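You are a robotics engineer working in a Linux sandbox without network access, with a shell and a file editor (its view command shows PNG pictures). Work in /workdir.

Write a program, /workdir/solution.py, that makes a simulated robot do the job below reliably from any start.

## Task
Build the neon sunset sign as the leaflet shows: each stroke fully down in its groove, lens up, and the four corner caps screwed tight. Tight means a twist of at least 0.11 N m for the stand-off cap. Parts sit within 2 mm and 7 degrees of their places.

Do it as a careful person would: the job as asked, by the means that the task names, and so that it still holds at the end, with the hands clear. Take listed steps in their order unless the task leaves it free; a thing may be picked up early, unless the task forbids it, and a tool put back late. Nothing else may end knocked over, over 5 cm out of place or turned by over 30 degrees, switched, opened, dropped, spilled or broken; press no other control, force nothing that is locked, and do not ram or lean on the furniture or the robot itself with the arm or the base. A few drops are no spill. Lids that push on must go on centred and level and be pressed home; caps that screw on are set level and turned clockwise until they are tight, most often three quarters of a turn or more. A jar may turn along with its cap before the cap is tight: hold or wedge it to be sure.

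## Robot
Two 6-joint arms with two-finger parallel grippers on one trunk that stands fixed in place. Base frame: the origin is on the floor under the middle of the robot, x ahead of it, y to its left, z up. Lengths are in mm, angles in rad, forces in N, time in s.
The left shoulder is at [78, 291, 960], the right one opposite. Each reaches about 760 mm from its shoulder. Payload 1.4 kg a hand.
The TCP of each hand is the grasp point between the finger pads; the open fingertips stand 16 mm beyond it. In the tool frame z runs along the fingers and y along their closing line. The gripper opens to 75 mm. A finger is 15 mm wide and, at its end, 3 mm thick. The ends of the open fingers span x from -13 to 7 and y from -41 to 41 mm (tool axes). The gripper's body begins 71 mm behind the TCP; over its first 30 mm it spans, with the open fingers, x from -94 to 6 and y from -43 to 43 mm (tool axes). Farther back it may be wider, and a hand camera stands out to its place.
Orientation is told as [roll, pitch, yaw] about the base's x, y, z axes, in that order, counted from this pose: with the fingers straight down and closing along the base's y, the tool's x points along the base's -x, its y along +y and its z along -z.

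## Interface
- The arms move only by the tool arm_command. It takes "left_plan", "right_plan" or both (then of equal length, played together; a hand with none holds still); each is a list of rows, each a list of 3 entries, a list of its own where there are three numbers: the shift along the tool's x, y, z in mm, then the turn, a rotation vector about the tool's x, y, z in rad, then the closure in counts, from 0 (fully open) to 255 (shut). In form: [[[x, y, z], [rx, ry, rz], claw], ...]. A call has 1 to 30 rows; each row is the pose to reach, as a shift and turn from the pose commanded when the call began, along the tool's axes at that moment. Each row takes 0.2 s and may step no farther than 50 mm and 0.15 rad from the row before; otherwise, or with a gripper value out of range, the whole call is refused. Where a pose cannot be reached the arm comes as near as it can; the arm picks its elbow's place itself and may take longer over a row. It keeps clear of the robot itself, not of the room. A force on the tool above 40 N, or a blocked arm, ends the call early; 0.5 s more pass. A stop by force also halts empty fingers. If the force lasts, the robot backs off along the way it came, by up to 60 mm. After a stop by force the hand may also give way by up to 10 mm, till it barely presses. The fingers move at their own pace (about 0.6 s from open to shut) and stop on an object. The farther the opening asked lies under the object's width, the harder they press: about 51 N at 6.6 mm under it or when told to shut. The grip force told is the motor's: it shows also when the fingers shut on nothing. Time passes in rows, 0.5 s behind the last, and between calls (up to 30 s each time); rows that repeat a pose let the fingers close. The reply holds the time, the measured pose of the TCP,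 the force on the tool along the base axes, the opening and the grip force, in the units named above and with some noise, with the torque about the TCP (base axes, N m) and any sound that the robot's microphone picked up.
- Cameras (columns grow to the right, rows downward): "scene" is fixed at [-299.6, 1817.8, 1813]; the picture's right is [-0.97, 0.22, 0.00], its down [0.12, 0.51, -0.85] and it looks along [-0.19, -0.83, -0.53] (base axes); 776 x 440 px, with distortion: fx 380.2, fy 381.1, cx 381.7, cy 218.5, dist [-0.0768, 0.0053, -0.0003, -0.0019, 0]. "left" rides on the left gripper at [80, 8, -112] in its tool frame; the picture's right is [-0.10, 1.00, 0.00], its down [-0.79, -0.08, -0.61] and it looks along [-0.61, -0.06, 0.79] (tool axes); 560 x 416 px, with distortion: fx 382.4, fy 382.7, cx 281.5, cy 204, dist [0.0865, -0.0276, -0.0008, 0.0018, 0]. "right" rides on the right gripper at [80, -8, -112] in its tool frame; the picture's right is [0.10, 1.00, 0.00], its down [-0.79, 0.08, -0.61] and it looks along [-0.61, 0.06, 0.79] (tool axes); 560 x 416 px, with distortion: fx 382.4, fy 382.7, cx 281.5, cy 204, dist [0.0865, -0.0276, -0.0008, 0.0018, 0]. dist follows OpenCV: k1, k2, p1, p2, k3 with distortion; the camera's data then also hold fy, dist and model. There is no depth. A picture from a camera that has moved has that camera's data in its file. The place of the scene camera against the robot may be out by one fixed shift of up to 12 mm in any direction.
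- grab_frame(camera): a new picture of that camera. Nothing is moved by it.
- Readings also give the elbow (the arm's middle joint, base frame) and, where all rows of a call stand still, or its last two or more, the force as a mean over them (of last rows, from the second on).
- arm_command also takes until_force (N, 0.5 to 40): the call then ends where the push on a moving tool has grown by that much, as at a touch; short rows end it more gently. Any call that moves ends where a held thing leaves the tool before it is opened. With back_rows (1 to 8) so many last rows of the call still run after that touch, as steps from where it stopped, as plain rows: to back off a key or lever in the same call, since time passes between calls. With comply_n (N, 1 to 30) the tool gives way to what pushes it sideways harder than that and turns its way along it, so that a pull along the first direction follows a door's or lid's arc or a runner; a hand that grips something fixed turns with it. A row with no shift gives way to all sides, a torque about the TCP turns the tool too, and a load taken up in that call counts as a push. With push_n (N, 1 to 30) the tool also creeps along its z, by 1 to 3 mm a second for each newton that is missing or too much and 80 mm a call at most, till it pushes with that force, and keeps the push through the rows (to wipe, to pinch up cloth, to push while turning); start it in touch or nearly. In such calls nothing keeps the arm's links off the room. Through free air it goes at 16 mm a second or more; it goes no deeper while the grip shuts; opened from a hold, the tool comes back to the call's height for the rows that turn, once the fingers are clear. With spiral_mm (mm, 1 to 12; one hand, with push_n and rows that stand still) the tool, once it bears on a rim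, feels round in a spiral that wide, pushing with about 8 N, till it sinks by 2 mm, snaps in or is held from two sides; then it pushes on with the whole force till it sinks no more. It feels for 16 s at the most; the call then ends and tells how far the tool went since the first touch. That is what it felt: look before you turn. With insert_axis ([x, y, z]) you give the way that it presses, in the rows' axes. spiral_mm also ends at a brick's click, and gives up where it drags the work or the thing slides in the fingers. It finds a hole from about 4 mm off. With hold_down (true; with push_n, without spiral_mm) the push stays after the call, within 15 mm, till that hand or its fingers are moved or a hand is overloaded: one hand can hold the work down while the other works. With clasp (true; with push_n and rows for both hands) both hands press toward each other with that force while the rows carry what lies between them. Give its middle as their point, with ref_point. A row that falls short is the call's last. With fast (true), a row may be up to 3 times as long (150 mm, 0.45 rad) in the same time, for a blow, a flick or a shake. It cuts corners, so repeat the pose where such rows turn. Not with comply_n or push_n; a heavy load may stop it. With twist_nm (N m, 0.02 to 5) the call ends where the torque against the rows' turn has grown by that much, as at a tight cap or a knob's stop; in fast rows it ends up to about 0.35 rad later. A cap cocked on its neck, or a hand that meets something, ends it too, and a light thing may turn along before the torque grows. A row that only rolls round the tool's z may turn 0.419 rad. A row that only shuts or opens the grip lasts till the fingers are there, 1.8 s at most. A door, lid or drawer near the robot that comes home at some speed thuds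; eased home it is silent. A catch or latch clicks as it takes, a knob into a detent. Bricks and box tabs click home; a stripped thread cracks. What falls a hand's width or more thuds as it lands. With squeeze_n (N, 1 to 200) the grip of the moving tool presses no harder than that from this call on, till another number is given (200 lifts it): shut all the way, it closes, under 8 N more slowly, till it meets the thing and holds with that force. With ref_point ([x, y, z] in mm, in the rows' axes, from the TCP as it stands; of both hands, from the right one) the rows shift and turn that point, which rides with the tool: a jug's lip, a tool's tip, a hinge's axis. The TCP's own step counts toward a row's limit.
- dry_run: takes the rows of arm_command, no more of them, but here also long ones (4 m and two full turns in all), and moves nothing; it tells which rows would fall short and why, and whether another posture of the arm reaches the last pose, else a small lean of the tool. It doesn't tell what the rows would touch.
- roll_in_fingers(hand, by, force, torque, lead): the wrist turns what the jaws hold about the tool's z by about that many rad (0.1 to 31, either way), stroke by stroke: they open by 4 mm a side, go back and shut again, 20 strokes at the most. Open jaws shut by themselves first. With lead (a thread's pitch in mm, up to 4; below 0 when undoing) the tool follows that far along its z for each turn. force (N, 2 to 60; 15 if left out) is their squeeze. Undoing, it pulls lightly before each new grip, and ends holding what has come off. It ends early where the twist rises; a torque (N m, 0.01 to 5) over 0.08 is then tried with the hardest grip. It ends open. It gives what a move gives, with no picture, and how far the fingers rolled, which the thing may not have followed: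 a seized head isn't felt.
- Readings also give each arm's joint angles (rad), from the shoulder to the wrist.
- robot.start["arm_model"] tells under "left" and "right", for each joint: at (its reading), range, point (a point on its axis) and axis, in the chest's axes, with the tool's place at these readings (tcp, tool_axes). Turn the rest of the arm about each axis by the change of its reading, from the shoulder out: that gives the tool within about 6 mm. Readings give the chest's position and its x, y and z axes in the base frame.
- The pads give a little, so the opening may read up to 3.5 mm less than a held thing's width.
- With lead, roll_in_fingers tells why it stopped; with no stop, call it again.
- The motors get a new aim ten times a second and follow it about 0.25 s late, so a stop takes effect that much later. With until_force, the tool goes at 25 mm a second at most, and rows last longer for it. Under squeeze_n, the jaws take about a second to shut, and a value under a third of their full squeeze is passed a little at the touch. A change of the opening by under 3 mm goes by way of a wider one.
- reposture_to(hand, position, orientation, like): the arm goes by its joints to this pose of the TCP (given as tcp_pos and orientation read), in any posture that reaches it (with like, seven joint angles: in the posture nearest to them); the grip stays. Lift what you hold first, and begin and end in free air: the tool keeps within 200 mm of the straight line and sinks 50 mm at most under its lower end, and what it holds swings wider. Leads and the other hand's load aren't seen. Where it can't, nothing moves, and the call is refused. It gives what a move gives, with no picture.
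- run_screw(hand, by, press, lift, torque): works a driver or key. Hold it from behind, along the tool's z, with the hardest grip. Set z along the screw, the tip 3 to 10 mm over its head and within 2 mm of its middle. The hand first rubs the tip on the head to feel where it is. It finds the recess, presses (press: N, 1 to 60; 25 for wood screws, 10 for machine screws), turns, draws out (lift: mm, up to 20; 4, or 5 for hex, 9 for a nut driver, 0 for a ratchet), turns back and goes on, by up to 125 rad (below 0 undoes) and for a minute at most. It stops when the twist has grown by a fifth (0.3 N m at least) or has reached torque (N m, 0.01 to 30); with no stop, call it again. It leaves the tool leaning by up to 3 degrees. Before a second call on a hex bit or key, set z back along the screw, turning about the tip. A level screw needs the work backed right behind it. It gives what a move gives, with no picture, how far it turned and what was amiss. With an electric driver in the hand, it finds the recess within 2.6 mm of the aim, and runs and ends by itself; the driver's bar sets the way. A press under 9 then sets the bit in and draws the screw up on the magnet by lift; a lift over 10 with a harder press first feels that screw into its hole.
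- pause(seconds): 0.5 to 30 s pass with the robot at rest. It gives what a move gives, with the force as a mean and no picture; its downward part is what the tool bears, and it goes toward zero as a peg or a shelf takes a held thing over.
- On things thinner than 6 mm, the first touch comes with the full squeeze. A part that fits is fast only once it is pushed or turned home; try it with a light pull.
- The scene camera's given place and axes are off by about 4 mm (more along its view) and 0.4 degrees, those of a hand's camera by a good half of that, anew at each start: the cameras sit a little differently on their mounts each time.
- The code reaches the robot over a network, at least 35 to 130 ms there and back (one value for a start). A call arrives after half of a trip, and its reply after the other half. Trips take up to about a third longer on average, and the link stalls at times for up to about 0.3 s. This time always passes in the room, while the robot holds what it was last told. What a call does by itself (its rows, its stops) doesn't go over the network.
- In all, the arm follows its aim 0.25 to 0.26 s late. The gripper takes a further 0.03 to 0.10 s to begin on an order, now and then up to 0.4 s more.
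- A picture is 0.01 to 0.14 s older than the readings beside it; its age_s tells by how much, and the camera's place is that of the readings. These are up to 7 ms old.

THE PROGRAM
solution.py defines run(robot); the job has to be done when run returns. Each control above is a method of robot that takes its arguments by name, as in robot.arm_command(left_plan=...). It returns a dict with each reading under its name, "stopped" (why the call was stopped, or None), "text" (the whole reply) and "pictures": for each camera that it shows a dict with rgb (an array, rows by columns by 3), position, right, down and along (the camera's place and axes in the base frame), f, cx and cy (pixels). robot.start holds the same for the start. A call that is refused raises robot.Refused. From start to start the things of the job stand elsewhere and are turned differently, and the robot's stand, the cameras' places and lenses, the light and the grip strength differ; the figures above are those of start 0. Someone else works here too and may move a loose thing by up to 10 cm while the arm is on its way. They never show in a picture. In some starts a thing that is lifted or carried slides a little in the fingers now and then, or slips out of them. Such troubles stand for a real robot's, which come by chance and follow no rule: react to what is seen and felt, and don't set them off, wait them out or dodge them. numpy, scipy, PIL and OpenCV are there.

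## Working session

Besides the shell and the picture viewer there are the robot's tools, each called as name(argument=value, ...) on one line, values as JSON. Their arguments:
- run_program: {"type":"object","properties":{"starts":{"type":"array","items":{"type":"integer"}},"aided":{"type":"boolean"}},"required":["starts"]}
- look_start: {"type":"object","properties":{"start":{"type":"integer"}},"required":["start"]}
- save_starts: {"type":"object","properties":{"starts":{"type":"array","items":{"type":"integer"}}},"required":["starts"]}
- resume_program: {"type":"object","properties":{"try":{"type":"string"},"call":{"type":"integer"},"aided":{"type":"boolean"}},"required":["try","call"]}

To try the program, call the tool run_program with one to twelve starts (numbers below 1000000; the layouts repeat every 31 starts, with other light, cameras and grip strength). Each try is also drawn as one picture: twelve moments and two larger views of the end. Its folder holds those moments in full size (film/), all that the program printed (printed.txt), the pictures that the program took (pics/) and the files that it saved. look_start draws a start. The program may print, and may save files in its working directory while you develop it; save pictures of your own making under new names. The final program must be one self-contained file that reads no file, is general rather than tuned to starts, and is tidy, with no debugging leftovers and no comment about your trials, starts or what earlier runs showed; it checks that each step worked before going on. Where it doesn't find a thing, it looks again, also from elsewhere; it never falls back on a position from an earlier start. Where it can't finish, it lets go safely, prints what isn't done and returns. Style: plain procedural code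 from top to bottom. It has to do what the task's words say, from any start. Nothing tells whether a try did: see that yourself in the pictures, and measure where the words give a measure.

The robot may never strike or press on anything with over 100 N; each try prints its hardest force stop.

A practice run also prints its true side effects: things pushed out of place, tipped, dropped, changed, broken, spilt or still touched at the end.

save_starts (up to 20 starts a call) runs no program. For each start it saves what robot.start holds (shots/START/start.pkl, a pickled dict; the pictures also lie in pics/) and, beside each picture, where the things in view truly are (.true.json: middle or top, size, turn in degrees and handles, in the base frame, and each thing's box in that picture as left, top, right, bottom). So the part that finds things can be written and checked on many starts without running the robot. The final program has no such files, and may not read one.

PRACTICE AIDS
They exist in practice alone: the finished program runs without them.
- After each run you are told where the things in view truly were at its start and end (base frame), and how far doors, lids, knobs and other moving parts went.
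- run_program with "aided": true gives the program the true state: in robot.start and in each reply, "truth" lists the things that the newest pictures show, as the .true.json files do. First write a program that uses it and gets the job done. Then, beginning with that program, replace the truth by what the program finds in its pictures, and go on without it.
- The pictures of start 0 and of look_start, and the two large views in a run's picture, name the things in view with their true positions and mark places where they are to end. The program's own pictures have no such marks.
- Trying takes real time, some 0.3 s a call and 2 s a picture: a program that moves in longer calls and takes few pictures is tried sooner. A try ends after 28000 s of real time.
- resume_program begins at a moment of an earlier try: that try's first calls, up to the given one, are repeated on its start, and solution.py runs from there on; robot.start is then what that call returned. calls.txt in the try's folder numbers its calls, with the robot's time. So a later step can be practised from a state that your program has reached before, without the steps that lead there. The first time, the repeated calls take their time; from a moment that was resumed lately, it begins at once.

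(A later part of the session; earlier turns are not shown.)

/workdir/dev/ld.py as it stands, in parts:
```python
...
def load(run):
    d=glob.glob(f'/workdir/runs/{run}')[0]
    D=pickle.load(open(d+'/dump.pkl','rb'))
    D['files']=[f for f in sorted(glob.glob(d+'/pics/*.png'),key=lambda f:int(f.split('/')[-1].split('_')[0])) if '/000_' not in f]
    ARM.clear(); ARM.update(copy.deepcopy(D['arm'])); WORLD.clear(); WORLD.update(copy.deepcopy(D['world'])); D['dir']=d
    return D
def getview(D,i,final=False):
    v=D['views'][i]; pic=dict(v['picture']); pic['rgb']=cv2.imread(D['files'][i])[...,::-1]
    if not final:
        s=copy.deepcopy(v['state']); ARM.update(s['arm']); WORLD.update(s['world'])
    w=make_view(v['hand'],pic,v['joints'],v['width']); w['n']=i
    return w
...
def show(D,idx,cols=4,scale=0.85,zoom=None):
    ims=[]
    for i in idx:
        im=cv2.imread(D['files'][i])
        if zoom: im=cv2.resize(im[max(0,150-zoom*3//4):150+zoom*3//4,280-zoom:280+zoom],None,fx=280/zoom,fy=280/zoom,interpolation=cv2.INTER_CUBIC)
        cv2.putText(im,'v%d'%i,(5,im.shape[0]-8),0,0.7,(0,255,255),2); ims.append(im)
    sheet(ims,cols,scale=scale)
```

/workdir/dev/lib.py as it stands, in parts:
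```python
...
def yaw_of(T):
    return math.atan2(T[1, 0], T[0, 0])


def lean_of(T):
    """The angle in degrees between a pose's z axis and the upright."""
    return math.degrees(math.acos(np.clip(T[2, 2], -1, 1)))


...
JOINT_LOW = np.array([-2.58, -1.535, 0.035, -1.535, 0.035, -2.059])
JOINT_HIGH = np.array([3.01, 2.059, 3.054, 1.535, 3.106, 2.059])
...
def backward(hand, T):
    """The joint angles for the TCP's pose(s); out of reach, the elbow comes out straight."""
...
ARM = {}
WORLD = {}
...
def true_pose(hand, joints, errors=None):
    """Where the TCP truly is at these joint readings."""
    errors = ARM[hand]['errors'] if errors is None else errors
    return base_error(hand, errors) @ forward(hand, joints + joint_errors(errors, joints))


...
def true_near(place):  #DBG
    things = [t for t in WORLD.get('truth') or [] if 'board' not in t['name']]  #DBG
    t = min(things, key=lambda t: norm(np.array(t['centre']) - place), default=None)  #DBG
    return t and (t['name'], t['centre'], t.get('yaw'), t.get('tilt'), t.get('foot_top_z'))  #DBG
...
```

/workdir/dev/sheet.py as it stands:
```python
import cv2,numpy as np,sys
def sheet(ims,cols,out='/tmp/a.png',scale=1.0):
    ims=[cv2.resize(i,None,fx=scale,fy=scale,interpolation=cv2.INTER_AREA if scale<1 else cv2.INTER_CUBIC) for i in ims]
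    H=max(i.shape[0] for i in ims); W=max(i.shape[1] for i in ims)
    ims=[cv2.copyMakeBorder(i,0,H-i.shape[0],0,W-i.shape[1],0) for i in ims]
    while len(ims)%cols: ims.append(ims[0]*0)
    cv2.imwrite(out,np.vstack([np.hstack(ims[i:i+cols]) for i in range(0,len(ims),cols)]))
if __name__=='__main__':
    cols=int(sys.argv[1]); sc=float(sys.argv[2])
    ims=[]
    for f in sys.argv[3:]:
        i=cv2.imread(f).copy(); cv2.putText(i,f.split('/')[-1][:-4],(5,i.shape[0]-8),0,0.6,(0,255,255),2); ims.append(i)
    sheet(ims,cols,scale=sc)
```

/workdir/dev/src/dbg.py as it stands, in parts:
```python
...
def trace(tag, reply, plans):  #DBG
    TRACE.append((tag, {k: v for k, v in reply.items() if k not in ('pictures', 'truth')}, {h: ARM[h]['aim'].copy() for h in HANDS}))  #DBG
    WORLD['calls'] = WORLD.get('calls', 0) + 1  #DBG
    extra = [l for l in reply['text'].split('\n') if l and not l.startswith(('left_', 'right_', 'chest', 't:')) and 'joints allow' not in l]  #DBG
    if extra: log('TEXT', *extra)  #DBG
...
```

```bash
cd /workdir/runs; sed -n '/GROOVE/,$p' 017_start2/log.txt | grep -v "settle\|refit" | cut -c1-150 | head -150
```

```text
[94 c64 v29] GROOVE 1 ray
[94 c64 v29] PLAN ray ('left', 0.9, [423.0, 369.0, 740.0], 'tilt', 0, 'skew', 0, '')
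[108 c71 v31] closed 7.1 49.9 level 739.82 miss [0.7, 0.46, 0.97]
[108 c72 v32]   grip [-0.24, 1.31, 0.0] [0.0, 0.0, -1.75] 19 0.95
[108 c72 v32] WAY 1 0 9 0.64 elbow 1.64
[113 c74 v33]   grip [0.06, 0.07, -0.0] [-0.0, 0.0, 0.16] 17 0.85
[113 c74 v33]   board [-0.09, -1.08, -0.04] [-0.14, 0.02, -0.12] 317 0.91
[114 c75 v33]   I near [-2.34, 5.36, 2.22] [0.47, 8.92, -0.19]
[116 c76 v33]   I touch [-3.51, 4.88, -0.68] [-0.21, 9.08, -0.06]
[116 c76 v33]   grip [0.3, 0.0, -0.0] [-0.0, 0.0, -0.32] 18 0.9
[116 c76 v33]   I ref [-3.11, 4.78, -0.06] [-0.24, 9.08, -0.39]
[118 c77 v33]   slide 1.8 [0.11, -7.78] [-2.94, 3.19, -0.19]
[119 c78 v33]   slide 3.1 [-0.06, -6.19] [-4.31, -15.17, 0.6]
[121 c79 v33]   slide 1.9 [0.31, 18.67] [-4.56, -8.27, -0.06]
[123 c80 v33]   slide 3.2 [0.56, 11.77] [-4.24, -1.89, -0.35]
[125 c81 v33]   slide 4.5 [0.24, 5.39] [-3.9, 4.27, -1.35]
[127 c82 v33]   I along [4.76, 0.3, -3.06] [-0.1, 7.83, 0.05]
[131 c83 v33]   I level [5.83, 1.8, -2.76] [0.04, -0.27, -0.27]
[133 c84 v33]   I final [2.36, -0.55, -2.95] [-0.47, -0.14, -0.03]
[140 c89 v34]   board [2.03, 2.68, 0.38] [0.09, -0.05, -0.03] 415 0.91
[140 c89 v34]   offset 1 0.48 (43, 0.93) ('neon ray', [489.0, 129.0, 774.0], 70.0, 0, [766.0, 781.0])
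[140 c89 v34] GROOVE 6 hull
[140 c89 v34] PLAN hull ('right', 2.4, [533.0, -366.0, 740.0], 'tilt', 15, 'skew', 0, '')
[154 c98 v36] closed 7.2 50.1 level 739.39 miss [-1.07, -0.2, 1.21]
[154 c99 v37]   grip [-0.22, -0.47, -0.0] [0.0, -0.01, -0.38] 61 0.81
[154 c99 v37] WAY 6 52 9 0.57 elbow 0.84
[158 c101 v38]   grip [-0.04, -0.1, 0.0] [-0.01, 0.01, -0.56] 64 0.85
[158 c101 v38]   board [-0.95, -0.48, -0.18] [0.14, -0.06, 0.03] 290 0.91
[160 c102 v38]   I near [-4.26, 3.41, 3.03] [-0.28, 9.27, -0.48]
[161 c103 v38]   I touch [-3.06, 3.58, -0.22] [-0.29, 9.05, 0.12]
[161 c103 v38]   grip [0.03, -0.17, 0.0] [-0.01, 0.0, 0.02] 68 0.89
[161 c103 v38]   I ref [-3.13, 3.47, 0.01] [-0.29, 9.05, 0.14]
[163 c104 v38]   slide 1.8 [0.13, -6.47] [-3.38, 1.02, -0.3]
[165 c105 v38]   slide 3.0 [0.38, -4.02] [-3.45, -0.21, -0.17]
[167 c106 v38]   slide 3.9 [0.45, -2.79] [-3.24, -1.86, -0.32]
[168 c107 v38]   slide 4.2 [0.24, -1.14] [-2.26, -5.34, -1.4]
[169 c108 v38] TEXT stops so far: 1, the hardest at 40 N stopped in row 3 (right hand): the force on the tool passed its limit at 40 N (the readings a
[169 c108 v38] STOPPED stopped in row 3 (right hand): the force on the tool passed its limit at 40 N (the readings are from after the stop); the comma
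[169 c108 v38]   I along [-0.6, -0.55, -3.23] [0.32, 8.35, 0.43]
[173 c109 v38] TEXT stops so far: 1, the hardest at 40 N
[173 c109 v38]   I level [5.98, -0.76, -1.13] [0.12, -0.67, -0.12]
[176 c110 v38] TEXT stops so far: 1, the hardest at 40 N
[176 c110 v38]   I final [1.77, 0.69, -2.62] [0.21, -0.4, 0.23]
[177 c111 v38] TEXT stops so far: 1, the hardest at 40 N
[178 c112 v38] TEXT stops so far: 1, the hardest at 40 N
[179 c113 v38] TEXT stops so far: 1, the hardest at 40 N
[180 c114 v38] TEXT stops so far: 1, the hardest at 40 N
[180 c115 v38] TEXT stops so far: 1, the hardest at 40 N
[183 c116 v38] TEXT stops so far: 1, the hardest at 40 N
[183 c117 v39]   board [2.35, -0.77, 0.74] [0.03, 0.04, 0.73] 453 0.87
[183 c117 v39]   offset 6 0.85 (96, 0.88) ('neon hull', [455.0, -99.0, 774.0], -92.0, 0, [766.0, 781.0])
[183 c117 v39] GROOVE 14 gull
[183 c117 v39] PLAN gull ('left', 1.6, [564.0, 207.0, 740.0], 'tilt', 29, 'skew', 0, '')
[186 c118 v39] TEXT stops so far: 1, the hardest at 40 N
[190 c119 v39] TEXT stops so far: 1, the hardest at 40 N
[191 c121 v40] TEXT stops so far: 1, the hardest at 40 N
[193 c123 v41] TEXT stops so far: 1, the hardest at 40 N
[194 c124 v41] TEXT stops so far: 1, the hardest at 40 N
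[195 c125 v41] TEXT stops so far: 1, the hardest at 40 N
[196 c126 v41] TEXT stops so far: 1, the hardest at 40 N
[197 c127 v41] TEXT stops so far: 1, the hardest at 40 N
[197 c127 v41] closed 7.5 49.9 level 739.43 miss [0.29, -1.46, 0.3]
[197 c128 v42]   grip [-0.49, 1.33, -0.0] [-0.0, -0.0, 4.02] 23 0.64
[197 c128 v42] WAY 14 15 9 0.73 elbow 1.5
[200 c129 v42] TEXT stops so far: 1, the hardest at 40 N
[200 c130 v43]   grip [-0.56, -0.51, 0.0] [-0.0, 0.0, -1.55] 25 0.71
[200 c130 v43]   board [1.39, -3.13, -0.36] [-0.08, 0.07, -0.47] 330 0.86
[201 c131 v43] TEXT stops so far: 1, the hardest at 40 N
[201 c131 v43]   I near [-2.74, 5.64, 1.3] [3.22, 8.66, -0.31]
[203 c132 v43] TEXT stops so far: 1, the hardest at 40 N
[203 c132 v43]   I touch [-4.31, 3.51, -5.35] [3.2, 8.45, 0.1]
[203 c132 v43]   grip [-3.54, -3.29, -0.0] [0.0, -0.0, -0.68] 11 0.33
[203 c132 v43]   I ref [-8.37, 2.44, 0.61] [3.15, 8.47, -0.57]
[205 c133 v43] TEXT stops so far: 1, the hardest at 40 N
[205 c133 v43]   slide 1.8 [5.37, -5.44] [-6.11, -0.19, 0.63]
[206 c134 v43] TEXT stops so far: 1, the hardest at 40 N
[206 c134 v43]   slide 3.1 [3.11, -2.81] [-0.62, -4.56, 0.92]
[208 c135 v43] TEXT stops so far: 1, the hardest at 40 N
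[208 c135 v43]   slide 2.2 [-3.38, 8.06] [-3.64, 2.58, -0.09]
[210 c136 v43] TEXT stops so far: 1, the hardest at 40 N
[210 c136 v43]   slide 2.5 [-1.86, -6.58] [-1.47, -4.12, 0.53]
[210 c136 v43] NOT DOWN
[211 c137 v43] TEXT stops so far: 1, the hardest at 40 N
[211 c137 v43] WAY 14 37 9 0.8 elbow 1.03
[213 c138 v43] TEXT stops so far: 1, the hardest at 40 N
[213 c139 v44]   grip [-1.8, -1.37, -0.0] [0.0, -0.0, 1.73] 20 0.61
[213 c139 v44]   board [2.14, 0.48, 0.09] [-0.1, 0.02, -0.02] 278 0.82
[214 c140 v44] TEXT stops so far: 1, the hardest at 40 N
[214 c140 v44]   I near [-4.28, 6.45, 1.71] [-0.08, 9.09, 0.34]
[216 c141 v44] TEXT stops so far: 1, the hardest at 40 N
[216 c141 v44]   I touch [-3.47, 4.79, 0.81] [-0.06, 9.08, -0.18]
[216 c141 v44]   grip [0.72, 0.66, -0.0] [0.0, -0.0, 0.19] 22 0.67
[216 c141 v44]   I ref [-2.61, 4.94, -0.15] [-0.04, 9.08, 0.02]
[218 c142 v44] TEXT stops so far: 1, the hardest at 40 N
[218 c142 v44]   slide 1.8 [-0.39, -7.94] [-1.72, 1.18, -0.28]
[219 c143 v44] TEXT stops so far: 1, the hardest at 40 N
[219 c143 v44]   slide 3.1 [-1.28, -4.18] [-5.05, -4.63, -1.12]
[221 c144 v44] TEXT stops so far: 1, the hardest at 40 N
[221 c144 v44]   I along [22.57, 0.45, 2.18] [1.0, 4.31, -1.23]
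[225 c145 v44] TEXT stops so far: 1, the hardest at 40 N
[225 c145 v44]   I level [20.69, 2.35, 4.82] [1.49, -4.14, -1.3]
[228 c146 v44] TEXT stops so far: 1, the hardest at 40 N
[228 c146 v44]   I final [11.53, 1.47, 1.72] [1.08, -2.2, -1.28]
[230 c147 v44] TEXT stops so far: 1, the hardest at 40 N
[230 c147 v44]   I final [9.99, 2.27, 2.4] [1.12, -1.86, -1.18]
[230 c147 v44] NOT DOWN
[232 c148 v44] TEXT stops so far: 1, the hardest at 40 N
[232 c148 v44] WAY 14 165 9 1.05 elbow 1.16
[233 c149 v44] TEXT stops so far: 1, the hardest at 40 N
[233 c150 v45]   grip [-0.05, -0.53, -0.0] [0.0, 0.0, -2.65] 13 0.39
[233 c150 v45]   board [-0.73, -0.88, -0.57] [-0.18, 0.1, -0.13] 284 0.78
[235 c151 v45] TEXT stops so far: 1, the hardest at 40 N
[235 c151 v45]   I near [-4.98, 4.91, 1.84] [-3.05, 8.64, -0.17]
[236 c152 v45] TEXT stops so far: 1, the hardest at 40 N
[236 c152 v45]   I touch [-3.94, 5.06, -0.77] [-3.6, 9.18, 0.16]
[236 c152 v45]   grip [-0.76, -0.61, -0.0] [-0.0, -0.0, 0.23] 13 0.38
[236 c152 v45]   I ref [-3.62, 6.14, -0.11] [-3.58, 9.19, 0.39]
[238 c153 v45] TEXT stops so far: 1, the hardest at 40 N
[238 c153 v45]   slide 1.8 [0.62, -9.14] [-5.4, 2.59, -0.27]
[240 c154 v45] TEXT stops so far: 1, the hardest at 40 N
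[240 c154 v45]   slide 3.1 [2.4, -5.59] [-0.76, -2.32, 0.22]
[242 c155 v45] TEXT stops so far: 1, the hardest at 40 N
[242 c155 v45]   slide 3.0 [-3.24, 5.82] [-4.32, -0.96, -0.89]
[244 c156 v45] TEXT stops so far: 1, the hardest at 40 N
[244 c156 v45]   slide 4.1 [0.32, 4.46] [-0.46, 2.01, -1.54]
[246 c157 v45] TEXT stops so far: 1, the hardest at 40 N
[246 c157 v45]   I along [7.27, -0.6, -0.75] [-3.66, 7.49, 0.5]
[250 c158 v45] TEXT stops so far: 1, the hardest at 40 N
[250 c158 v45]   I level [7.81, -0.24, 1.22] [-0.49, -0.39, 0.58]
[252 c159 v45] TEXT stops so far: 1, the hardest at 40 N
[252 c159 v45]   I final [3.09, -1.05, 0.01] [-0.58, -0.31, 0.1]
[255 c160 v45] TEXT stops so far: 1, the hardest at 40 N
[255 c160 v45]   I final [2.24, -1.17, 0.41] [-0.51, -0.51, 0.23]
[255 c160 v45] NOT DOWN
[256 c161 v45] TEXT stops so far: 1, the hardest at 40 N
[261 c162 v45] TEXT stops so far: 1, the hardest at 40 N
[261 c163 v46]   grip [-0.91, -0.89, -0.0] [0.0, -0.0, 2.19] 15 0.43
[262 c164 v46] TEXT stops so far: 1, the hardest at 40 N
[262 c164 v46] DOWN gull [-0.82, -0.97, 3.49]
[264 c165 v46] TEXT stops so far: 1, the hardest at 40 N
[265 c166 v46] TEXT stops so far: 1, the hardest at 40 N
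[266 c167 v46] TEXT stops so far: 1, the hardest at 40 N
[266 c167 v46] PLAN gull ('left', 2.1, [435.0, 279.0, 740.0], 'tilt', -8, 'skew', 0, '')
[269 c168 v46] TEXT stops so far: 1, the hardest at 40 N
[271 c170 v47] TEXT stops so far: 1, the hardest at 40 N
[272 c171 v47] TEXT stops so far: 1, the hardest at 40 N
[274 c173 v48] TEXT stops so far: 1, the hardest at 40 N
[275 c174 v48] TEXT stops so far: 1, the hardest at 40 N
[276 c175 v48] TEXT stops so far: 1, the hardest at 40 N
[276 c175 v48] closed 7.7 49.7 level 740.21 miss [-0.63, -1.16, 0.89]
```

```bash
cd /workdir/runs; sed -i "s/if l and not l.startswith(('left_', 'right_', 'chest', 't:'))/if l and not l.startswith(('left_', 'right_', 'chest', 't:', 'stops so far'))/" ../dev/src/dbg.py; grep STOPPED 017_start2/log.txt; sed -n '/c175 v48. closed/,$p' 017_start2/log.txt | grep -v "settle\|refit\|TEXT" | cut -c1-150 ; echo; sed -n '/GROOVE/,$p' 017_start4/log.txt | grep -v "settle\|refit\|TEXT" | cut -c1-150
```

```text
[169 c108 v38] STOPPED stopped in row 3 (right hand): the force on the tool passed its limit at 40 N (the readings are from after the stop); the commanded pose is now the measured one
[306 c190 v52] STOPPED stopped in row 10 (left hand): the force on the tool passed its limit at 40 N (the readings are from after the stop); the commanded pose is now the measured one
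[276 c175 v48] closed 7.7 49.7 level 740.21 miss [-0.63, -1.16, 0.89]
[276 c176 v49]   grip [0.7, 0.04, -0.0] [0.0, 0.0, -2.27] 20 0.91
[276 c176 v49] WAY 14 165 9 1.82 elbow 1.46
[280 c178 v50]   grip [-0.07, -0.07, 0.0] [0.0, 0.0, 0.17] 10 0.45
[280 c178 v50]   board [0.59, 4.26, 0.31] [-0.1, 0.19, 0.82] 32 0.14
[284 c180 v51]   locate (635, 0.96, [470.3, -15.4, 770.8], -94.9, 0.1) [([488.0, -8.0], -94.0)]
[288 c182 v52]   grip [-0.05, 0.02, -0.0] [0.0, -0.0, 0.26] 10 0.43
[288 c182 v52]   board [3.87, 1.87, 1.06] [-0.11, 0.06, 0.25] 176 0.74
[289 c183 v52]   I near [-1.58, 4.16, 3.97] [-3.53, 8.19, -0.23]
[291 c184 v52]   I touch [-2.83, 4.39, -0.36] [-3.16, 8.4, 0.03]
[291 c184 v52]   grip [-0.08, 0.15, -0.0] [0.0, -0.0, 0.13] 10 0.43
[291 c184 v52]   I ref [-2.64, 4.38, -0.02] [-3.15, 8.4, 0.16]
[293 c185 v52]   slide 1.8 [-0.36, -7.38] [-1.76, -14.58, 12.99]
[294 c186 v52]   slide 0.6 [-2.24, 18.08] [-4.6, 16.32, -16.54]
[296 c187 v52]   I along [20.89, -2.28, 0.15] [-4.61, 5.43, 1.18]
[300 c188 v52]   I level [21.7, 7.0, -2.42] [-0.57, -3.16, 1.35]
[303 c189 v52]   I final [13.55, -4.2, 6.97] [-3.02, -1.91, 0.56]
[306 c190 v52] STOPPED stopped in row 10 (left hand): the force on the tool passed its limit at 40 N (the readings are from after the stop); the comma
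[306 c190 v52]   I final [17.3, 5.51, -4.15] [-0.46, -3.6, 0.54]
[316 c197 v53]   board [-3.02, 1.27, -0.54] [0.05, -0.14, 0.01] 84 0.91
[316 c197 v53]   offset 14 inf (16, 0.28) ('neon gull', [586.0, 120.0, 779.0], -79.0, 0, [771.0, 786.0])
[318 c199 v54]   board [-0.41, -0.49, 0.07] [-0.07, 0.06, 0.05] 316 0.89
[318 c199 v54]   offset 14 inf (14, 0.24) ('neon gull', [586.0, 120.0, 779.0], -79.0, 0, [771.0, 786.0])
[318 c199 v54] NOT SEATED 14
[321 c201 v55]   take_in gull []
[324 c203 v56]   take_in gull []
[333 c206 v57]   take_in gull []
[342 c209 v58]   take_in gull []
[342 c209 v58] PLAN gull ('left', 2.8, [568.0, 91.0, 769.0], 'tilt', 22, 'skew', 0, [484.0, 304.0])
[345 c211 v59]   take_in gull []
[345 c211 v59] SEARCH gull [568.39, 91.27, 769.19]
[348 c213 v60]   take_in gull [('gull', [575.0, 110.0, 770.0], 0.66)]
[348 c213 v60] PLAN gull ('left', 2.7, [575.0, 110.0, 770.0], 'tilt', 22, 'skew', 0, [484.0, 304.0])
[361 c224 v62] closed 7.1 49.6 level 773.38 miss [1.43, -1.05, -0.54]
[361 c225 v63]   grip [-0.33, 0.39, -0.0] [0.0, -0.0, 6.97] 16 0.43
[365 c227 v64]   grip [-0.81, -0.99, -0.0] [0.0, 0.0, -0.73] 15 0.41
[367 c228 v64] DOWN gull [-2.75, 0.53, 0.42]
[370 c231 v64] PLAN gull ('left', 1.7, [481.0, 305.0, 740.0], 'tilt', 29, 'skew', 0, '')
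[377 c238 v66] closed 7.6 49.9 level 739.46 miss [-0.05, 0.54, -0.19]
[377 c239 v67]   grip [-0.45, -0.69, -0.0] [0.0, 0.0, -0.38] 16 0.48
[377 c239 v67] WAY 14 15 9 0.73 elbow 1.65
[382 c241 v68]   grip [-0.32, -0.27, 0.0] [0.0, 0.0, -0.71] 15 0.45
[382 c241 v68]   board [-0.57, -2.46, -0.35] [-0.03, 0.01, -0.2] 274 0.85
[384 c242 v68]   I near [-2.56, 5.14, 2.04] [3.32, 8.27, -0.34]
[385 c243 v68]   I touch [-4.6, 3.74, -4.74] [3.03, 8.68, -0.28]
[385 c243 v68]   I ref [-3.89, 3.49, -0.06] [3.03, 8.68, -0.28]
[387 c244 v68]   slide 1.8 [0.89, -6.49] [-2.12, -0.83, -0.08]
[389 c245 v68]   slide 2.4 [-0.88, -2.17] [-2.6, -1.12, -0.58]
[390 c246 v68]   slide 3.0 [-0.4, -1.88] [-2.01, -1.56, -0.39]
[392 c247 v68]   slide 3.5 [-0.99, -1.44] [-2.98, -1.88, -0.98]
[394 c248 v68]   slide 3.7 [-0.02, -1.12] [-0.62, -3.85, -0.63]
[396 c249 v68]   slide 3.5 [-3.38, 7.35] [-4.15, 5.2, -1.0]
[396 c249 v68] NOT DOWN
[397 c250 v68] WAY 14 37 9 0.83 elbow 0.94
[399 c252 v69]   grip [-1.54, -1.83, -0.0] [0.0, 0.0, -0.91] 8 0.25
[399 c252 v69]   board [0.86, 2.32, -0.65] [-0.03, 0.12, 0.15] 270 0.83
[400 c253 v69]   I near [-3.7, 2.94, 1.5] [-0.03, 9.01, 0.03]
[402 c254 v69]   I touch [-3.2, 3.38, 0.59] [-0.14, 9.13, 0.1]
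[402 c254 v69]   grip [-0.97, -1.24, -0.0] [0.0, -0.0, -1.55] 7 0.21
[402 c254 v69]   I ref [-3.29, 3.38, 0.01] [-0.14, 9.13, 0.1]
[404 c255 v69]   slide 1.8 [0.29, -6.38] [-1.74, -0.89, 0.8]
[406 c256 v69]   slide 2.4 [-1.26, -2.11] [-2.59, -1.05, -0.33]
[407 c257 v69]   slide 3.0 [-0.41, -1.95] [-1.82, -1.98, -0.11]
[409 c258 v69]   slide 3.4 [-1.18, -1.02] [-7.08, -4.66, -0.7]
[411 c259 v69]   slide 2.2 [3.08, 8.16] [-5.41, 3.6, -0.13]
[413 c260 v69]   slide 2.3 [-0.09, -7.6] [-3.96, -3.64, 0.55]
[413 c260 v69] NOT DOWN
[414 c261 v69] WAY 14 165 9 1.09 elbow 0.85
[416 c263 v70]   board [-1.2, 0.41, -0.21] [-0.16, 0.06, 0.04] 224 0.75
[417 c264 v70]   I near [-3.73, 5.22, 4.67] [-3.25, 8.57, 0.03]
[419 c265 v70]   I touch [-2.52, 4.96, 3.05] [-3.64, 8.8, 0.52]
[419 c265 v70]   grip [-1.04, -1.33, -0.0] [-0.0, -0.0, -0.3] 17 0.5
[419 c265 v70]   I ref [-2.94, 6.35, -0.07] [-3.66, 8.79, 0.23]
[420 c266 v70]   slide 1.8 [-0.06, -9.35] [-4.45, -0.95, -3.79]
[422 c267 v70]   I along [2.73, 0.06, -4.68] [-3.29, 8.0, 0.05]
[426 c268 v70]   I level [4.01, 0.77, -4.5] [-0.29, 0.1, 0.04]
[429 c269 v70]   I final [-0.31, -0.3, -4.85] [-0.12, 0.02, -0.08]
[435 c274 v71]   board [2.43, -2.29, 0.59] [0.1, -0.1, -0.62] 80 0.92
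[435 c274 v71]   offset 14 1.03 (48, 0.83) ('neon gull', [585.0, 98.0, 774.0], -86.0, 0, [766.0, 781.0])

[97 c64 v29] GROOVE 1 ray
[97 c64 v29] PLAN ray ('right', 1.0, [497.0, -336.0, 740.0], 'tilt', 15, 'skew', 0, '')
[112 c70 v31] closed 6.8 53.8 level 740.21 miss [0.6, -0.92, 1.35]
[112 c71 v32]   grip [-1.03, -0.73, -0.0] [0.0, -0.0, -3.81] 20 0.83
[112 c71 v32] WAY 1 180 9 0.75 elbow 1.52
[115 c73 v33]   grip [0.17, -1.04, -0.0] [0.0, 0.0, -3.29] 13 0.57
[115 c73 v33]   board [-0.13, 0.21, 0.52] [0.09, 0.09, -0.08] 187 0.9
[117 c74 v33]   I near [-0.87, 5.37, 1.6] [-0.12, 8.69, -0.3]
[118 c75 v33]   I touch [-1.76, 4.96, 0.23] [0.16, 8.92, 0.16]
[118 c75 v33]   grip [0.23, -0.12, -0.0] [0.0, 0.0, -0.69] 13 0.57
[118 c75 v33]   I ref [-2.02, 4.88, 0.04] [0.1, 8.92, -0.53]
[120 c76 v33]   slide 1.8 [-0.98, -7.88] [-3.11, 1.88, -0.05]
[122 c77 v33]   slide 3.1 [0.11, -4.88] [-3.1, 0.51, -0.14]
[124 c78 v33]   slide 4.2 [0.1, -3.51] [-2.74, -4.79, -0.74]
[126 c79 v33]   slide 3.6 [-1.26, 8.29] [-2.85, 3.19, -2.36]
[128 c80 v33]   I along [1.15, 1.19, -3.69] [0.26, 8.7, -0.2]
[131 c81 v33]   I level [3.32, 2.51, -0.6] [-0.19, -0.23, -0.66]
[134 c82 v33]   I final [0.25, -0.16, -0.82] [-0.31, -0.02, -0.21]
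[137 c83 v33]   I final [0.37, 0.39, -0.56] [-0.08, -0.12, -0.05]
[137 c83 v33] NOT DOWN
[138 c84 v33] WAY 1 0 9 0.85 elbow 1.16
[140 c86 v34]   grip [0.01, 0.5, -0.0] [0.0, -0.0, 1.81] 13 0.54
[140 c86 v34]   board [-0.68, 1.06, 1.02] [0.13, -0.0, 0.29] 184 0.95
[141 c87 v34]   I near [-3.8, 3.15, 2.08] [-0.11, 9.32, -0.04]
[143 c88 v34]   I touch [-3.06, 5.28, -1.03] [-0.12, 9.08, -0.33]
[143 c88 v34]   grip [-0.87, 1.09, -0.0] [0.0, -0.0, 4.48] 14 0.7
[143 c88 v34]   I ref [-3.79, 7.7, 0.13] [0.24, 9.08, 4.14]
[144 c89 v34]   slide 1.8 [0.79, -10.7] [-5.03, 3.89, 0.09]
[146 c90 v34]   slide 3.1 [2.03, -6.89] [-2.61, -1.56, -0.03]
[148 c91 v34]   slide 3.5 [-1.39, 5.06] [-3.46, 5.15, 0.22]
[150 c92 v34]   slide 3.0 [-2.04, -9.15] [-3.72, -3.33, -0.13]
[150 c92 v34] NOT DOWN
[151 c93 v34] WAY 1 180 13 1.05 elbow 0.84
[153 c95 v35]   grip [-0.13, -0.7, -0.0] [0.0, 0.0, -2.33] 13 0.54
[153 c95 v35]   board [1.53, -0.81, 1.57] [0.24, 0.1, -0.29] 182 0.88
[154 c96 v35]   I near [-1.65, 2.93, 1.04] [-0.45, 12.64, -0.14]
[156 c97 v35]   I touch [-1.27, 3.3, -0.33] [-0.42, 12.52, 0.07]
[156 c97 v35]   grip [-0.3, -0.67, -0.0] [0.0, 0.0, -2.1] 12 0.5
[156 c97 v35]   I ref [-0.92, 3.35, -0.07] [-0.65, 12.51, -2.03]
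[158 c98 v35]   slide 1.8 [-2.08, -6.35] [-2.44, -0.08, -0.32]
[160 c99 v35]   slide 2.7 [-0.56, -2.92] [-2.72, -0.41, -0.14]
[162 c100 v35]   slide 3.5 [-0.28, -2.59] [-2.5, -3.96, -1.43]
[164 c101 v35]   I along [2.49, 1.76, -3.67] [0.12, 12.3, -0.24]
[167 c102 v35]   I level [4.18, 2.59, -0.94] [-0.75, -0.36, -0.94]
[170 c103 v35]   I final [1.08, -0.49, -0.42] [-0.68, -0.4, 0.08]
[173 c104 v35]   I final [1.38, -0.13, -0.93] [-0.54, 0.14, -0.29]
[173 c104 v35] NOT DOWN
[177 c107 v36]   grip [-0.2, 1.63, 0.0] [0.0, -0.0, 4.42] 16 0.8
[179 c108 v36] DOWN ray [-0.99, 0.78, 0.91]
[182 c111 v36] PLAN ray ('left', 0.9, [363.0, 137.0, 740.0], 'tilt', 8, 'skew', 0, '')
[195 c118 v38] closed 7.0 54.6 level 739.91 miss [1.05, -0.58, 0.99]
[195 c119 v39]   grip [0.49, 0.61, 0.0] [-0.0, -0.0, -0.32] 17 0.89
[195 c119 v39] WAY 1 180 9 0.6 elbow 1.99
[200 c121 v40]   grip [0.08, -0.32, -0.0] [-0.0, -0.0, -1.22] 18 0.95
[200 c121 v40]   board [-1.54, -1.53, 0.5] [-0.1, 0.03, -0.01] 326 0.86
[202 c122 v40]   I near [-3.04, 4.37, 2.09] [0.15, 9.2, -0.23]
[203 c123 v40]   I touch [-3.03, 5.58, -0.86] [0.35, 9.09, -0.06]
[203 c123 v40]   grip [-0.61, -0.12, -0.0] [-0.0, -0.0, -0.62] 18 0.95
[203 c123 v40]   I ref [-2.29, 5.52, -0.11] [0.3, 9.09, -0.68]
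[205 c124 v40]   slide 1.8 [-0.71, -8.52] [-1.13, 3.78, -0.23]
[207 c125 v40]   slide 3.1 [-1.87, -6.78] [-9.12, -15.84, 0.18]
[208 c126 v40]   slide 1.9 [5.12, 19.34] [-7.62, -7.61, -0.39]
[210 c127 v40]   slide 3.2 [3.62, 11.11] [-5.77, -0.56, -0.6]
[212 c128 v40]   slide 4.5 [1.77, 4.06] [-2.05, 8.74, -4.83]
[214 c129 v40]   I along [4.27, 4.16, -4.46] [0.69, 7.74, 0.24]
[218 c130 v40]   I level [5.21, 5.93, -2.9] [1.37, -1.05, 0.11]
[221 c131 v40]   I final [0.76, 5.45, -4.12] [1.12, -0.55, -0.08]
[228 c136 v41]   board [-2.57, 3.37, -0.02] [0.07, -0.04, 0.94] 411 0.91
[228 c136 v41]   offset 1 0.64 (43, 0.93) ('neon ray', [407.0, 43.0, 774.0], 77.0, 0, [766.0, 781.0])
[228 c136 v41] GROOVE 6 hull
[228 c136 v41] PLAN hull ('right', 1.7, [464.0, -448.0, 740.0], 'tilt', 8, 'skew', 0, '')
[239 c143 v43] closed 7.1 53.9 level 740.37 miss [-0.25, -0.46, 2.25]
[239 c144 v44]   grip [0.68, -0.32, -0.0] [0.0, -0.0, 1.05] 55 0.96
[239 c144 v44] WAY 6 120 9 inf elbow 1.49
[243 c146 v45]   grip [0.06, -0.22, 0.0] [-0.0, -0.0, 0.14] 53 0.95
[243 c146 v45]   board [0.13, -0.76, 0.81] [0.21, -0.06, -0.22] 374 0.91
[244 c147 v45]   I near [-2.48, 5.2, 3.78] [-0.2, 9.1, 0.19]
[246 c148 v45]   I touch [-3.28, 5.24, -0.45] [0.21, 8.96, 0.08]
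[246 c148 v45]   grip [0.16, 0.08, -0.0] [-0.0, 0.0, -0.18] 53 0.95
[246 c148 v45]   I ref [-3.13, 4.96, -0.02] [0.19, 8.96, -0.1]
[248 c149 v45]   slide 1.8 [0.13, -7.96] [-2.87, 2.87, -0.03]
[249 c150 v45]   slide 3.1 [-0.13, -5.87] [-2.71, 0.72, 0.02]
[251 c151 v45]   slide 4.2 [-0.29, -3.72] [-2.86, -3.82, -0.57]
[253 c152 v45]   slide 4.0 [-1.14, 7.32] [-6.04, 4.78, -3.41]
[255 c153 v45]   I along [2.08, 2.03, -4.72] [0.42, 8.29, 0.33]
[259 c154 v45]   I level [1.66, 3.77, -2.01] [-0.0, 0.03, 0.43]
[262 c155 v45]   I final [0.18, 1.94, -1.92] [-0.06, -0.06, 0.13]
[264 c156 v45]   I final [-0.11, 1.21, -2.21] [-0.06, -0.06, 0.01]
[264 c156 v45] NOT DOWN
[266 c157 v45] WAY 6 120 9 inf elbow 1.9
[267 c159 v46]   grip [0.05, 0.06, -0.0] [-0.0, 0.0, -0.1] 52 0.93
[267 c159 v46]   board [-0.11, 1.51, 0.3] [0.06, -0.03, 0.22] 379 0.91
[269 c160 v46]   I near [-4.7, 4.39, 1.19] [0.1, 9.47, -0.2]
[270 c161 v46]   I touch [-3.61, 3.65, 0.86] [-0.01, 9.13, -0.17]
[270 c161 v46]   grip [-0.32, -0.12, 0.0] [-0.0, 0.0, 0.28] 51 0.91
[270 c161 v46]   I ref [-3.85, 4.16, 0.03] [0.02, 9.13, 0.12]
[272 c162 v46]   slide 1.8 [0.85, -7.16] [-3.35, 1.22, -0.44]
[274 c163 v46]   slide 3.1 [0.35, -4.22] [-2.83, -0.82, -0.25]
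[276 c164 v46]   slide 3.7 [-0.17, -2.18] [-5.46, -3.41, -3.73]
[278 c165 v46]   I along [3.3, 0.82, -5.04] [-0.02, 8.66, 0.33]
[282 c166 v46]   I level [3.05, 0.66, -2.39] [-0.65, -0.16, 0.52]
[284 c167 v46]   I final [1.2, -1.39, -2.78] [-0.87, -0.0, -0.12]
[292 c172 v47]   board [2.26, -0.6, -0.03] [0.01, -0.01, 0.07] 551 0.95
[292 c172 v47]   offset 6 0.85 (100, 0.92) ('neon hull', [402.0, -185.0, 774.0], -85.0, 0, [766.0, 781.0])
```

```bash
cd /workdir/dev; cat > t.py <<'EOF'
from ld import *
D=load('017_start2')
for tag,r,aims in D['trace']:
    if 286<r['t']<308 or 165<r['t']<171:
        h='left' if r['t']>200 else 'right'
        j=np.delete(r[h+'_joint angles'],2)
        print(round(r['t']),tag,'j',np.round(j,2),'lag',np.degrees(backward(h,aims[h])-j).round(1),'F',r[h+'_force'],r[h+'_wrist_torque'])
print(JOINT_LOW,JOINT_HIGH)
D=load('017_start4')
for i in range(31,37):
    v=getview(D,i); h=v['hand']; held=ARM[h]['held']
    T=true_pose(h,v['joints'])@held['grip'] if held else None
    WORLD['truth']=D['views'][i]['truth']
    if held: print(i,T[:3,3].round(1),round(math.degrees(yaw_of(T)),1),round(lean_of(T),1),true_near(T[:3,3]))
show(D,[31,32,33,34,35,36],3,0.8,zoom=140)
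EOF
python3 t.py
```

```text
167 drive j [0.37 0.68 1.65 0.64 1.64 1.  ] lag [-0.8  2.1  1.4  4.2  3.2 -0.7] F [3.2, 3.0, 4.9] [0.13, -0.13, 0.05]
168 drive j [0.37 0.69 1.64 0.66 1.66 1.  ] lag [-0.9  1.8  1.7  3.5  2.8 -0.7] F [1.1, 2.6, 4.7] [-0.04, 0.01, 0.04]
169 drive j [0.37 0.7  1.64 0.64 1.65 1.  ] lag [-1.4  1.6 -0.9 -2.5  3.9 -0.2] F [0.6, -0.1, 0.3] [0.02, 0.02, -0.03]
288 drive j [ 0.44  1.22  0.63  1.2   1.54 -1.69] lag [-0.5  0.2 -1.2  0.4 -0.2 -0.3] F [-9.8, 4.9, -1.0] [0.03, -0.07, 0.02]
289 drive j [ 0.42  1.24  0.59  1.19  1.54 -1.7 ] lag [-0.6  0.6 -1.8  0.8 -0.3  0.1] F [2.3, -0.7, -0.3] [0.0, 0.0, 0.0]
291 drive j [ 0.42  1.26  0.56  1.21  1.54 -1.7 ] lag [-0.4  0.8  0.9 -0.6 -1.   0.1] F [0.6, -0.2, 2.7] [0.06, 0.06, 0.01]
293 drive j [ 0.42  1.33  0.39  1.26  1.54 -1.7 ] lag [-0.3  3.1 -1.8  0.1 -1.3 -0.5] F [-8.9, 4.2, 5.0] [0.02, 0.1, 0.06]
294 drive j [ 0.42  1.27  0.61  1.2   1.54 -1.7 ] lag [-0.4  0.8 -2.4  1.  -1.   0.2] F [7.3, -4.1, 0.0] [0.11, 0.06, 0.05]
296 drive j [ 0.4   1.31  0.49  1.21  1.58 -1.7 ] lag [-0.8  1.8 -1.7  1.7  0.6  0.1] F [-8.6, 2.6, 0.7] [-0.09, -0.01, 0.01]
300 drive j [ 0.45  1.38  0.4   1.28  1.74 -1.66] lag [-0.9  5.7 -8.3  7.5 -1.   0.7] F [2.8, -2.0, 3.8] [-0.12, 0.1, 0.02]
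303 drive j [ 0.46  1.36  0.39  1.26  1.72 -1.66] lag [ 0.3  8.1 -8.3  7.5 -4.5  0.4] F [-8.7, 5.1, 11.8] [-0.28, 0.22, 0.02]
306 drive j [ 0.46  1.37  0.42  1.27  1.75 -1.66] lag [  0.3   7.4 -10.    7.4  -6.7   0.4] F [7.4, -2.5, -0.2] [0.02, 0.04, 0.03]
307 drive j [ 0.46  1.36  0.4   1.26  1.75 -1.66] lag [ 0.   0.6  0.4  0.5  0.  -0. ] F [6.2, -2.6, 2.4] [-0.04, 0.12, 0.0]
[-2.58  -1.535  0.035 -1.535  0.035 -2.059] [3.01  2.059 3.054 1.535 3.106 2.059]
32 [ 496.5 -334.   740.2] 69.5 0.0 ('neon ray', [484.0, -344.0, 748.0], -111.0, 1, [740.0, 756.0])
33 [416.9  52.7 789.6] 77.5 9.5 ('neon ray', [413.0, 44.0, 797.0], -99.0, 10, [787.0, 808.0])
34 [408.8  48.  789.2] 77.6 8.3 ('neon ray', [405.0, 41.0, 797.0], -95.0, 8, [787.0, 806.0])
35 [417.   51.3 789.6] 77.4 13.4 ('neon ray', [413.0, 43.0, 795.0], -101.0, 14, [784.0, 807.0])
36 [363.3 137.1 752.9] 20.2 0.5 ('neon ray', [363.0, 133.0, 759.0], -154.0, 1, [751.0, 767.0])
```

View /tmp/a.png

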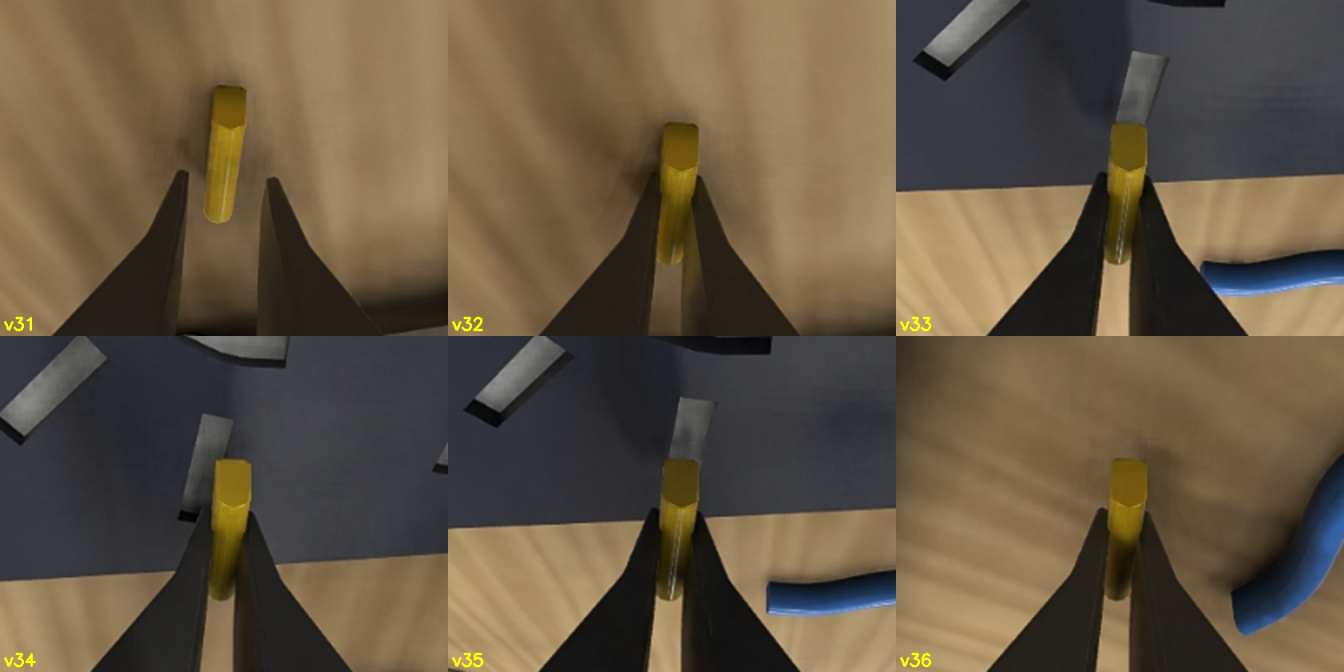

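```bash
cd /workdir/dev; cat > t.py <<'EOF'
from ld import *
D=load('017_start2')
for tag,r,aims in D['trace']:
    if 286<r['t']<308 or 165<r['t']<171:
        h='left' if r['t']>200 else 'right'
        j=np.delete(r[h+'_joint angles'],2)
        print(round(r['t'],1),'aim',aims[h][:3,3].round(1),'read',r[h+'_tcp_pos'],'aimj',backward(h,aims[h]).round(2),[l[:230] for l in r['text'].split('\n') if not l.startswith(('left_','right_','chest','t:','stops so'))])
EOF
python3 t.py; sed -n '176,192p' ../runs/017_start2/calls.txt | cut -c1-400
```

```text
166.6 aim [ 419.4 -150.6  776.2] read [445.0, -124.8, 796.2] aimj [0.35 0.72 1.67 0.72 1.7  0.99] ["right joints allow a turn about the tool's z of: [1.047, -3.142]"]
168.3 aim [ 419.  -152.9  775.9] read [443.6, -127.7, 794.7] aimj [0.35 0.72 1.67 0.72 1.7  0.99] ["right joints allow a turn about the tool's z of: [1.047, -3.142]"]
169.3 aim [ 467.3 -141.6  785.2] read [447.7, -125.3, 793.2] aimj [0.34 0.72 1.62 0.59 1.72 1.  ] ["right joints allow a turn about the tool's z of: [1.047, -3.142]", 'stopped in row 3 (right hand): the force on the tool passed its limit at 40 N (the readings are from after the stop); the commanded pose is now the measured one']
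287.9 aim [578.3 105.5 807.5] read [573.8, 102.0, 804.2] aimj [ 0.43  1.22  0.61  1.2   1.54 -1.69] ["left joints allow a turn about the tool's z of: [0.349, -0.175]"]
289.4 aim [586.7 111.1 803. ] read [583.2, 108.5, 800.6] aimj [ 0.41  1.25  0.56  1.21  1.53 -1.7 ] ["left joints allow a turn about the tool's z of: [0.349, -0.175]"]
290.9 aim [579.5 110.6 784.2] read [582.5, 107.5, 796.2] aimj [ 0.41  1.28  0.58  1.2   1.52 -1.69] ["left joints allow a turn about the tool's z of: [0.349, -0.175]"]
292.7 aim [595.9  98.3 788.8] read [597.8, 98.5, 810.0] aimj [ 0.42  1.38  0.36  1.26  1.51 -1.7 ] ["left joints allow a turn about the tool's z of: [0.349, 0.0]"]
294.5 aim [575.5 111.2 782.2] read [572.1, 111.8, 779.0] aimj [ 0.42  1.29  0.57  1.22  1.52 -1.69] ["left joints allow a turn about the tool's z of: [0.349, -0.175]"]
296.4 aim [598.  135.2 787.5] read [600.1, 123.3, 796.3] aimj [ 0.38  1.34  0.46  1.24  1.59 -1.7 ] ["left joints allow a turn about the tool's z of: [0.349, 0.0]"]
300.2 aim [577.5 138.2 774.2] read [591.5, 125.4, 791.2] aimj [ 0.43  1.48  0.25  1.41  1.73 -1.65] ["left joints allow a turn about the tool's z of: [0.349, 0.0]"]
302.8 aim [566.8 109.1 758.1] read [596.0, 113.2, 801.5] aimj [ 0.46  1.5   0.24  1.4   1.64 -1.66] ["left joints allow a turn about the tool's z of: [0.349, 0.0]"]
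305.7 aim [566.8 109.1 758.1] read [590.1, 120.7, 789.4] aimj [ 0.46  1.5   0.24  1.4   1.64 -1.66] ["left joints allow a turn about the tool's z of: [0.349, 0.0]", 'stopped in row 10 (left hand): the force on the tool passed its limit at 40 N (the readings are from after the stop); the commanded pose is now the measured one']
306.8 aim [590.1 120.7 789.4] read [594.9, 118.2, 797.7] aimj [ 0.46  1.38  0.41  1.27  1.75 -1.66] ["left joints allow a turn about the tool's z of: [0.349, 0.0]"]
176 275.7 s grab_frame
177 280.5 s arm_command
178 280.5 s grab_frame
179 284.0 s arm_command
180 284.1 s grab_frame
181 287.9 s arm_command
182 287.9 s grab_frame
183 289.4 s arm_command
184 290.9 s arm_command
185 292.7 s arm_command
186 294.5 s arm_command
187 296.4 s arm_command
188 300.2 s arm_command
189 302.8 s arm_command
190 305.7 s arm_command
191 306.8 s arm_command
192 308.1 s arm_command
```

```bash
cd /workdir/dev; ls ../runs/017_start2/film; cat > t.py <<'EOF'
from ld import *
D=load('017_start2')
show(D,[50,51,52,53],2,0.9)
for i in (50,52):
    v=getview(D,i); h=v['hand']; held=ARM[h]['held']
    T=true_pose(h,v['joints'])@held['grip']
    WORLD['truth']=D['views'][i]['truth']
    print(i,T[:3,3].round(1),round(math.degrees(yaw_of(T)),1),round(lean_of(T),1),true_near(T[:3,3]), v['camera'][:3,3], WORLD['board'][:3,3])
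    print([t for t in WORLD['truth'] if t['name']=='leaflet'])
EOF
python3 t.py
```

```text
00_0s.png
01_28s.png
02_46s.png
03_72s.png
04_103s.png
05_131s.png
06_158s.png
07_196s.png
08_246s.png
09_306s.png
10_361s.png
11_435s.png
50 [551.2  91.  783.4] -85.4 8.5 ('neon gull', [566.0, 101.0, 792.0], -83.0, 8, [781.0, 803.0]) [596.17571915 174.30086857 911.51857489] [465.23613404 -14.37220071 770.        ]
[]
52 [557.9  85.7 782.2] -86.9 8.7 ('neon gull', [570.0, 94.0, 790.0], -85.0, 8, [779.0, 801.0]) [605.7756884  167.91140449 909.99620877] [470.29979278 -15.37280037 770.        ]
[]
```

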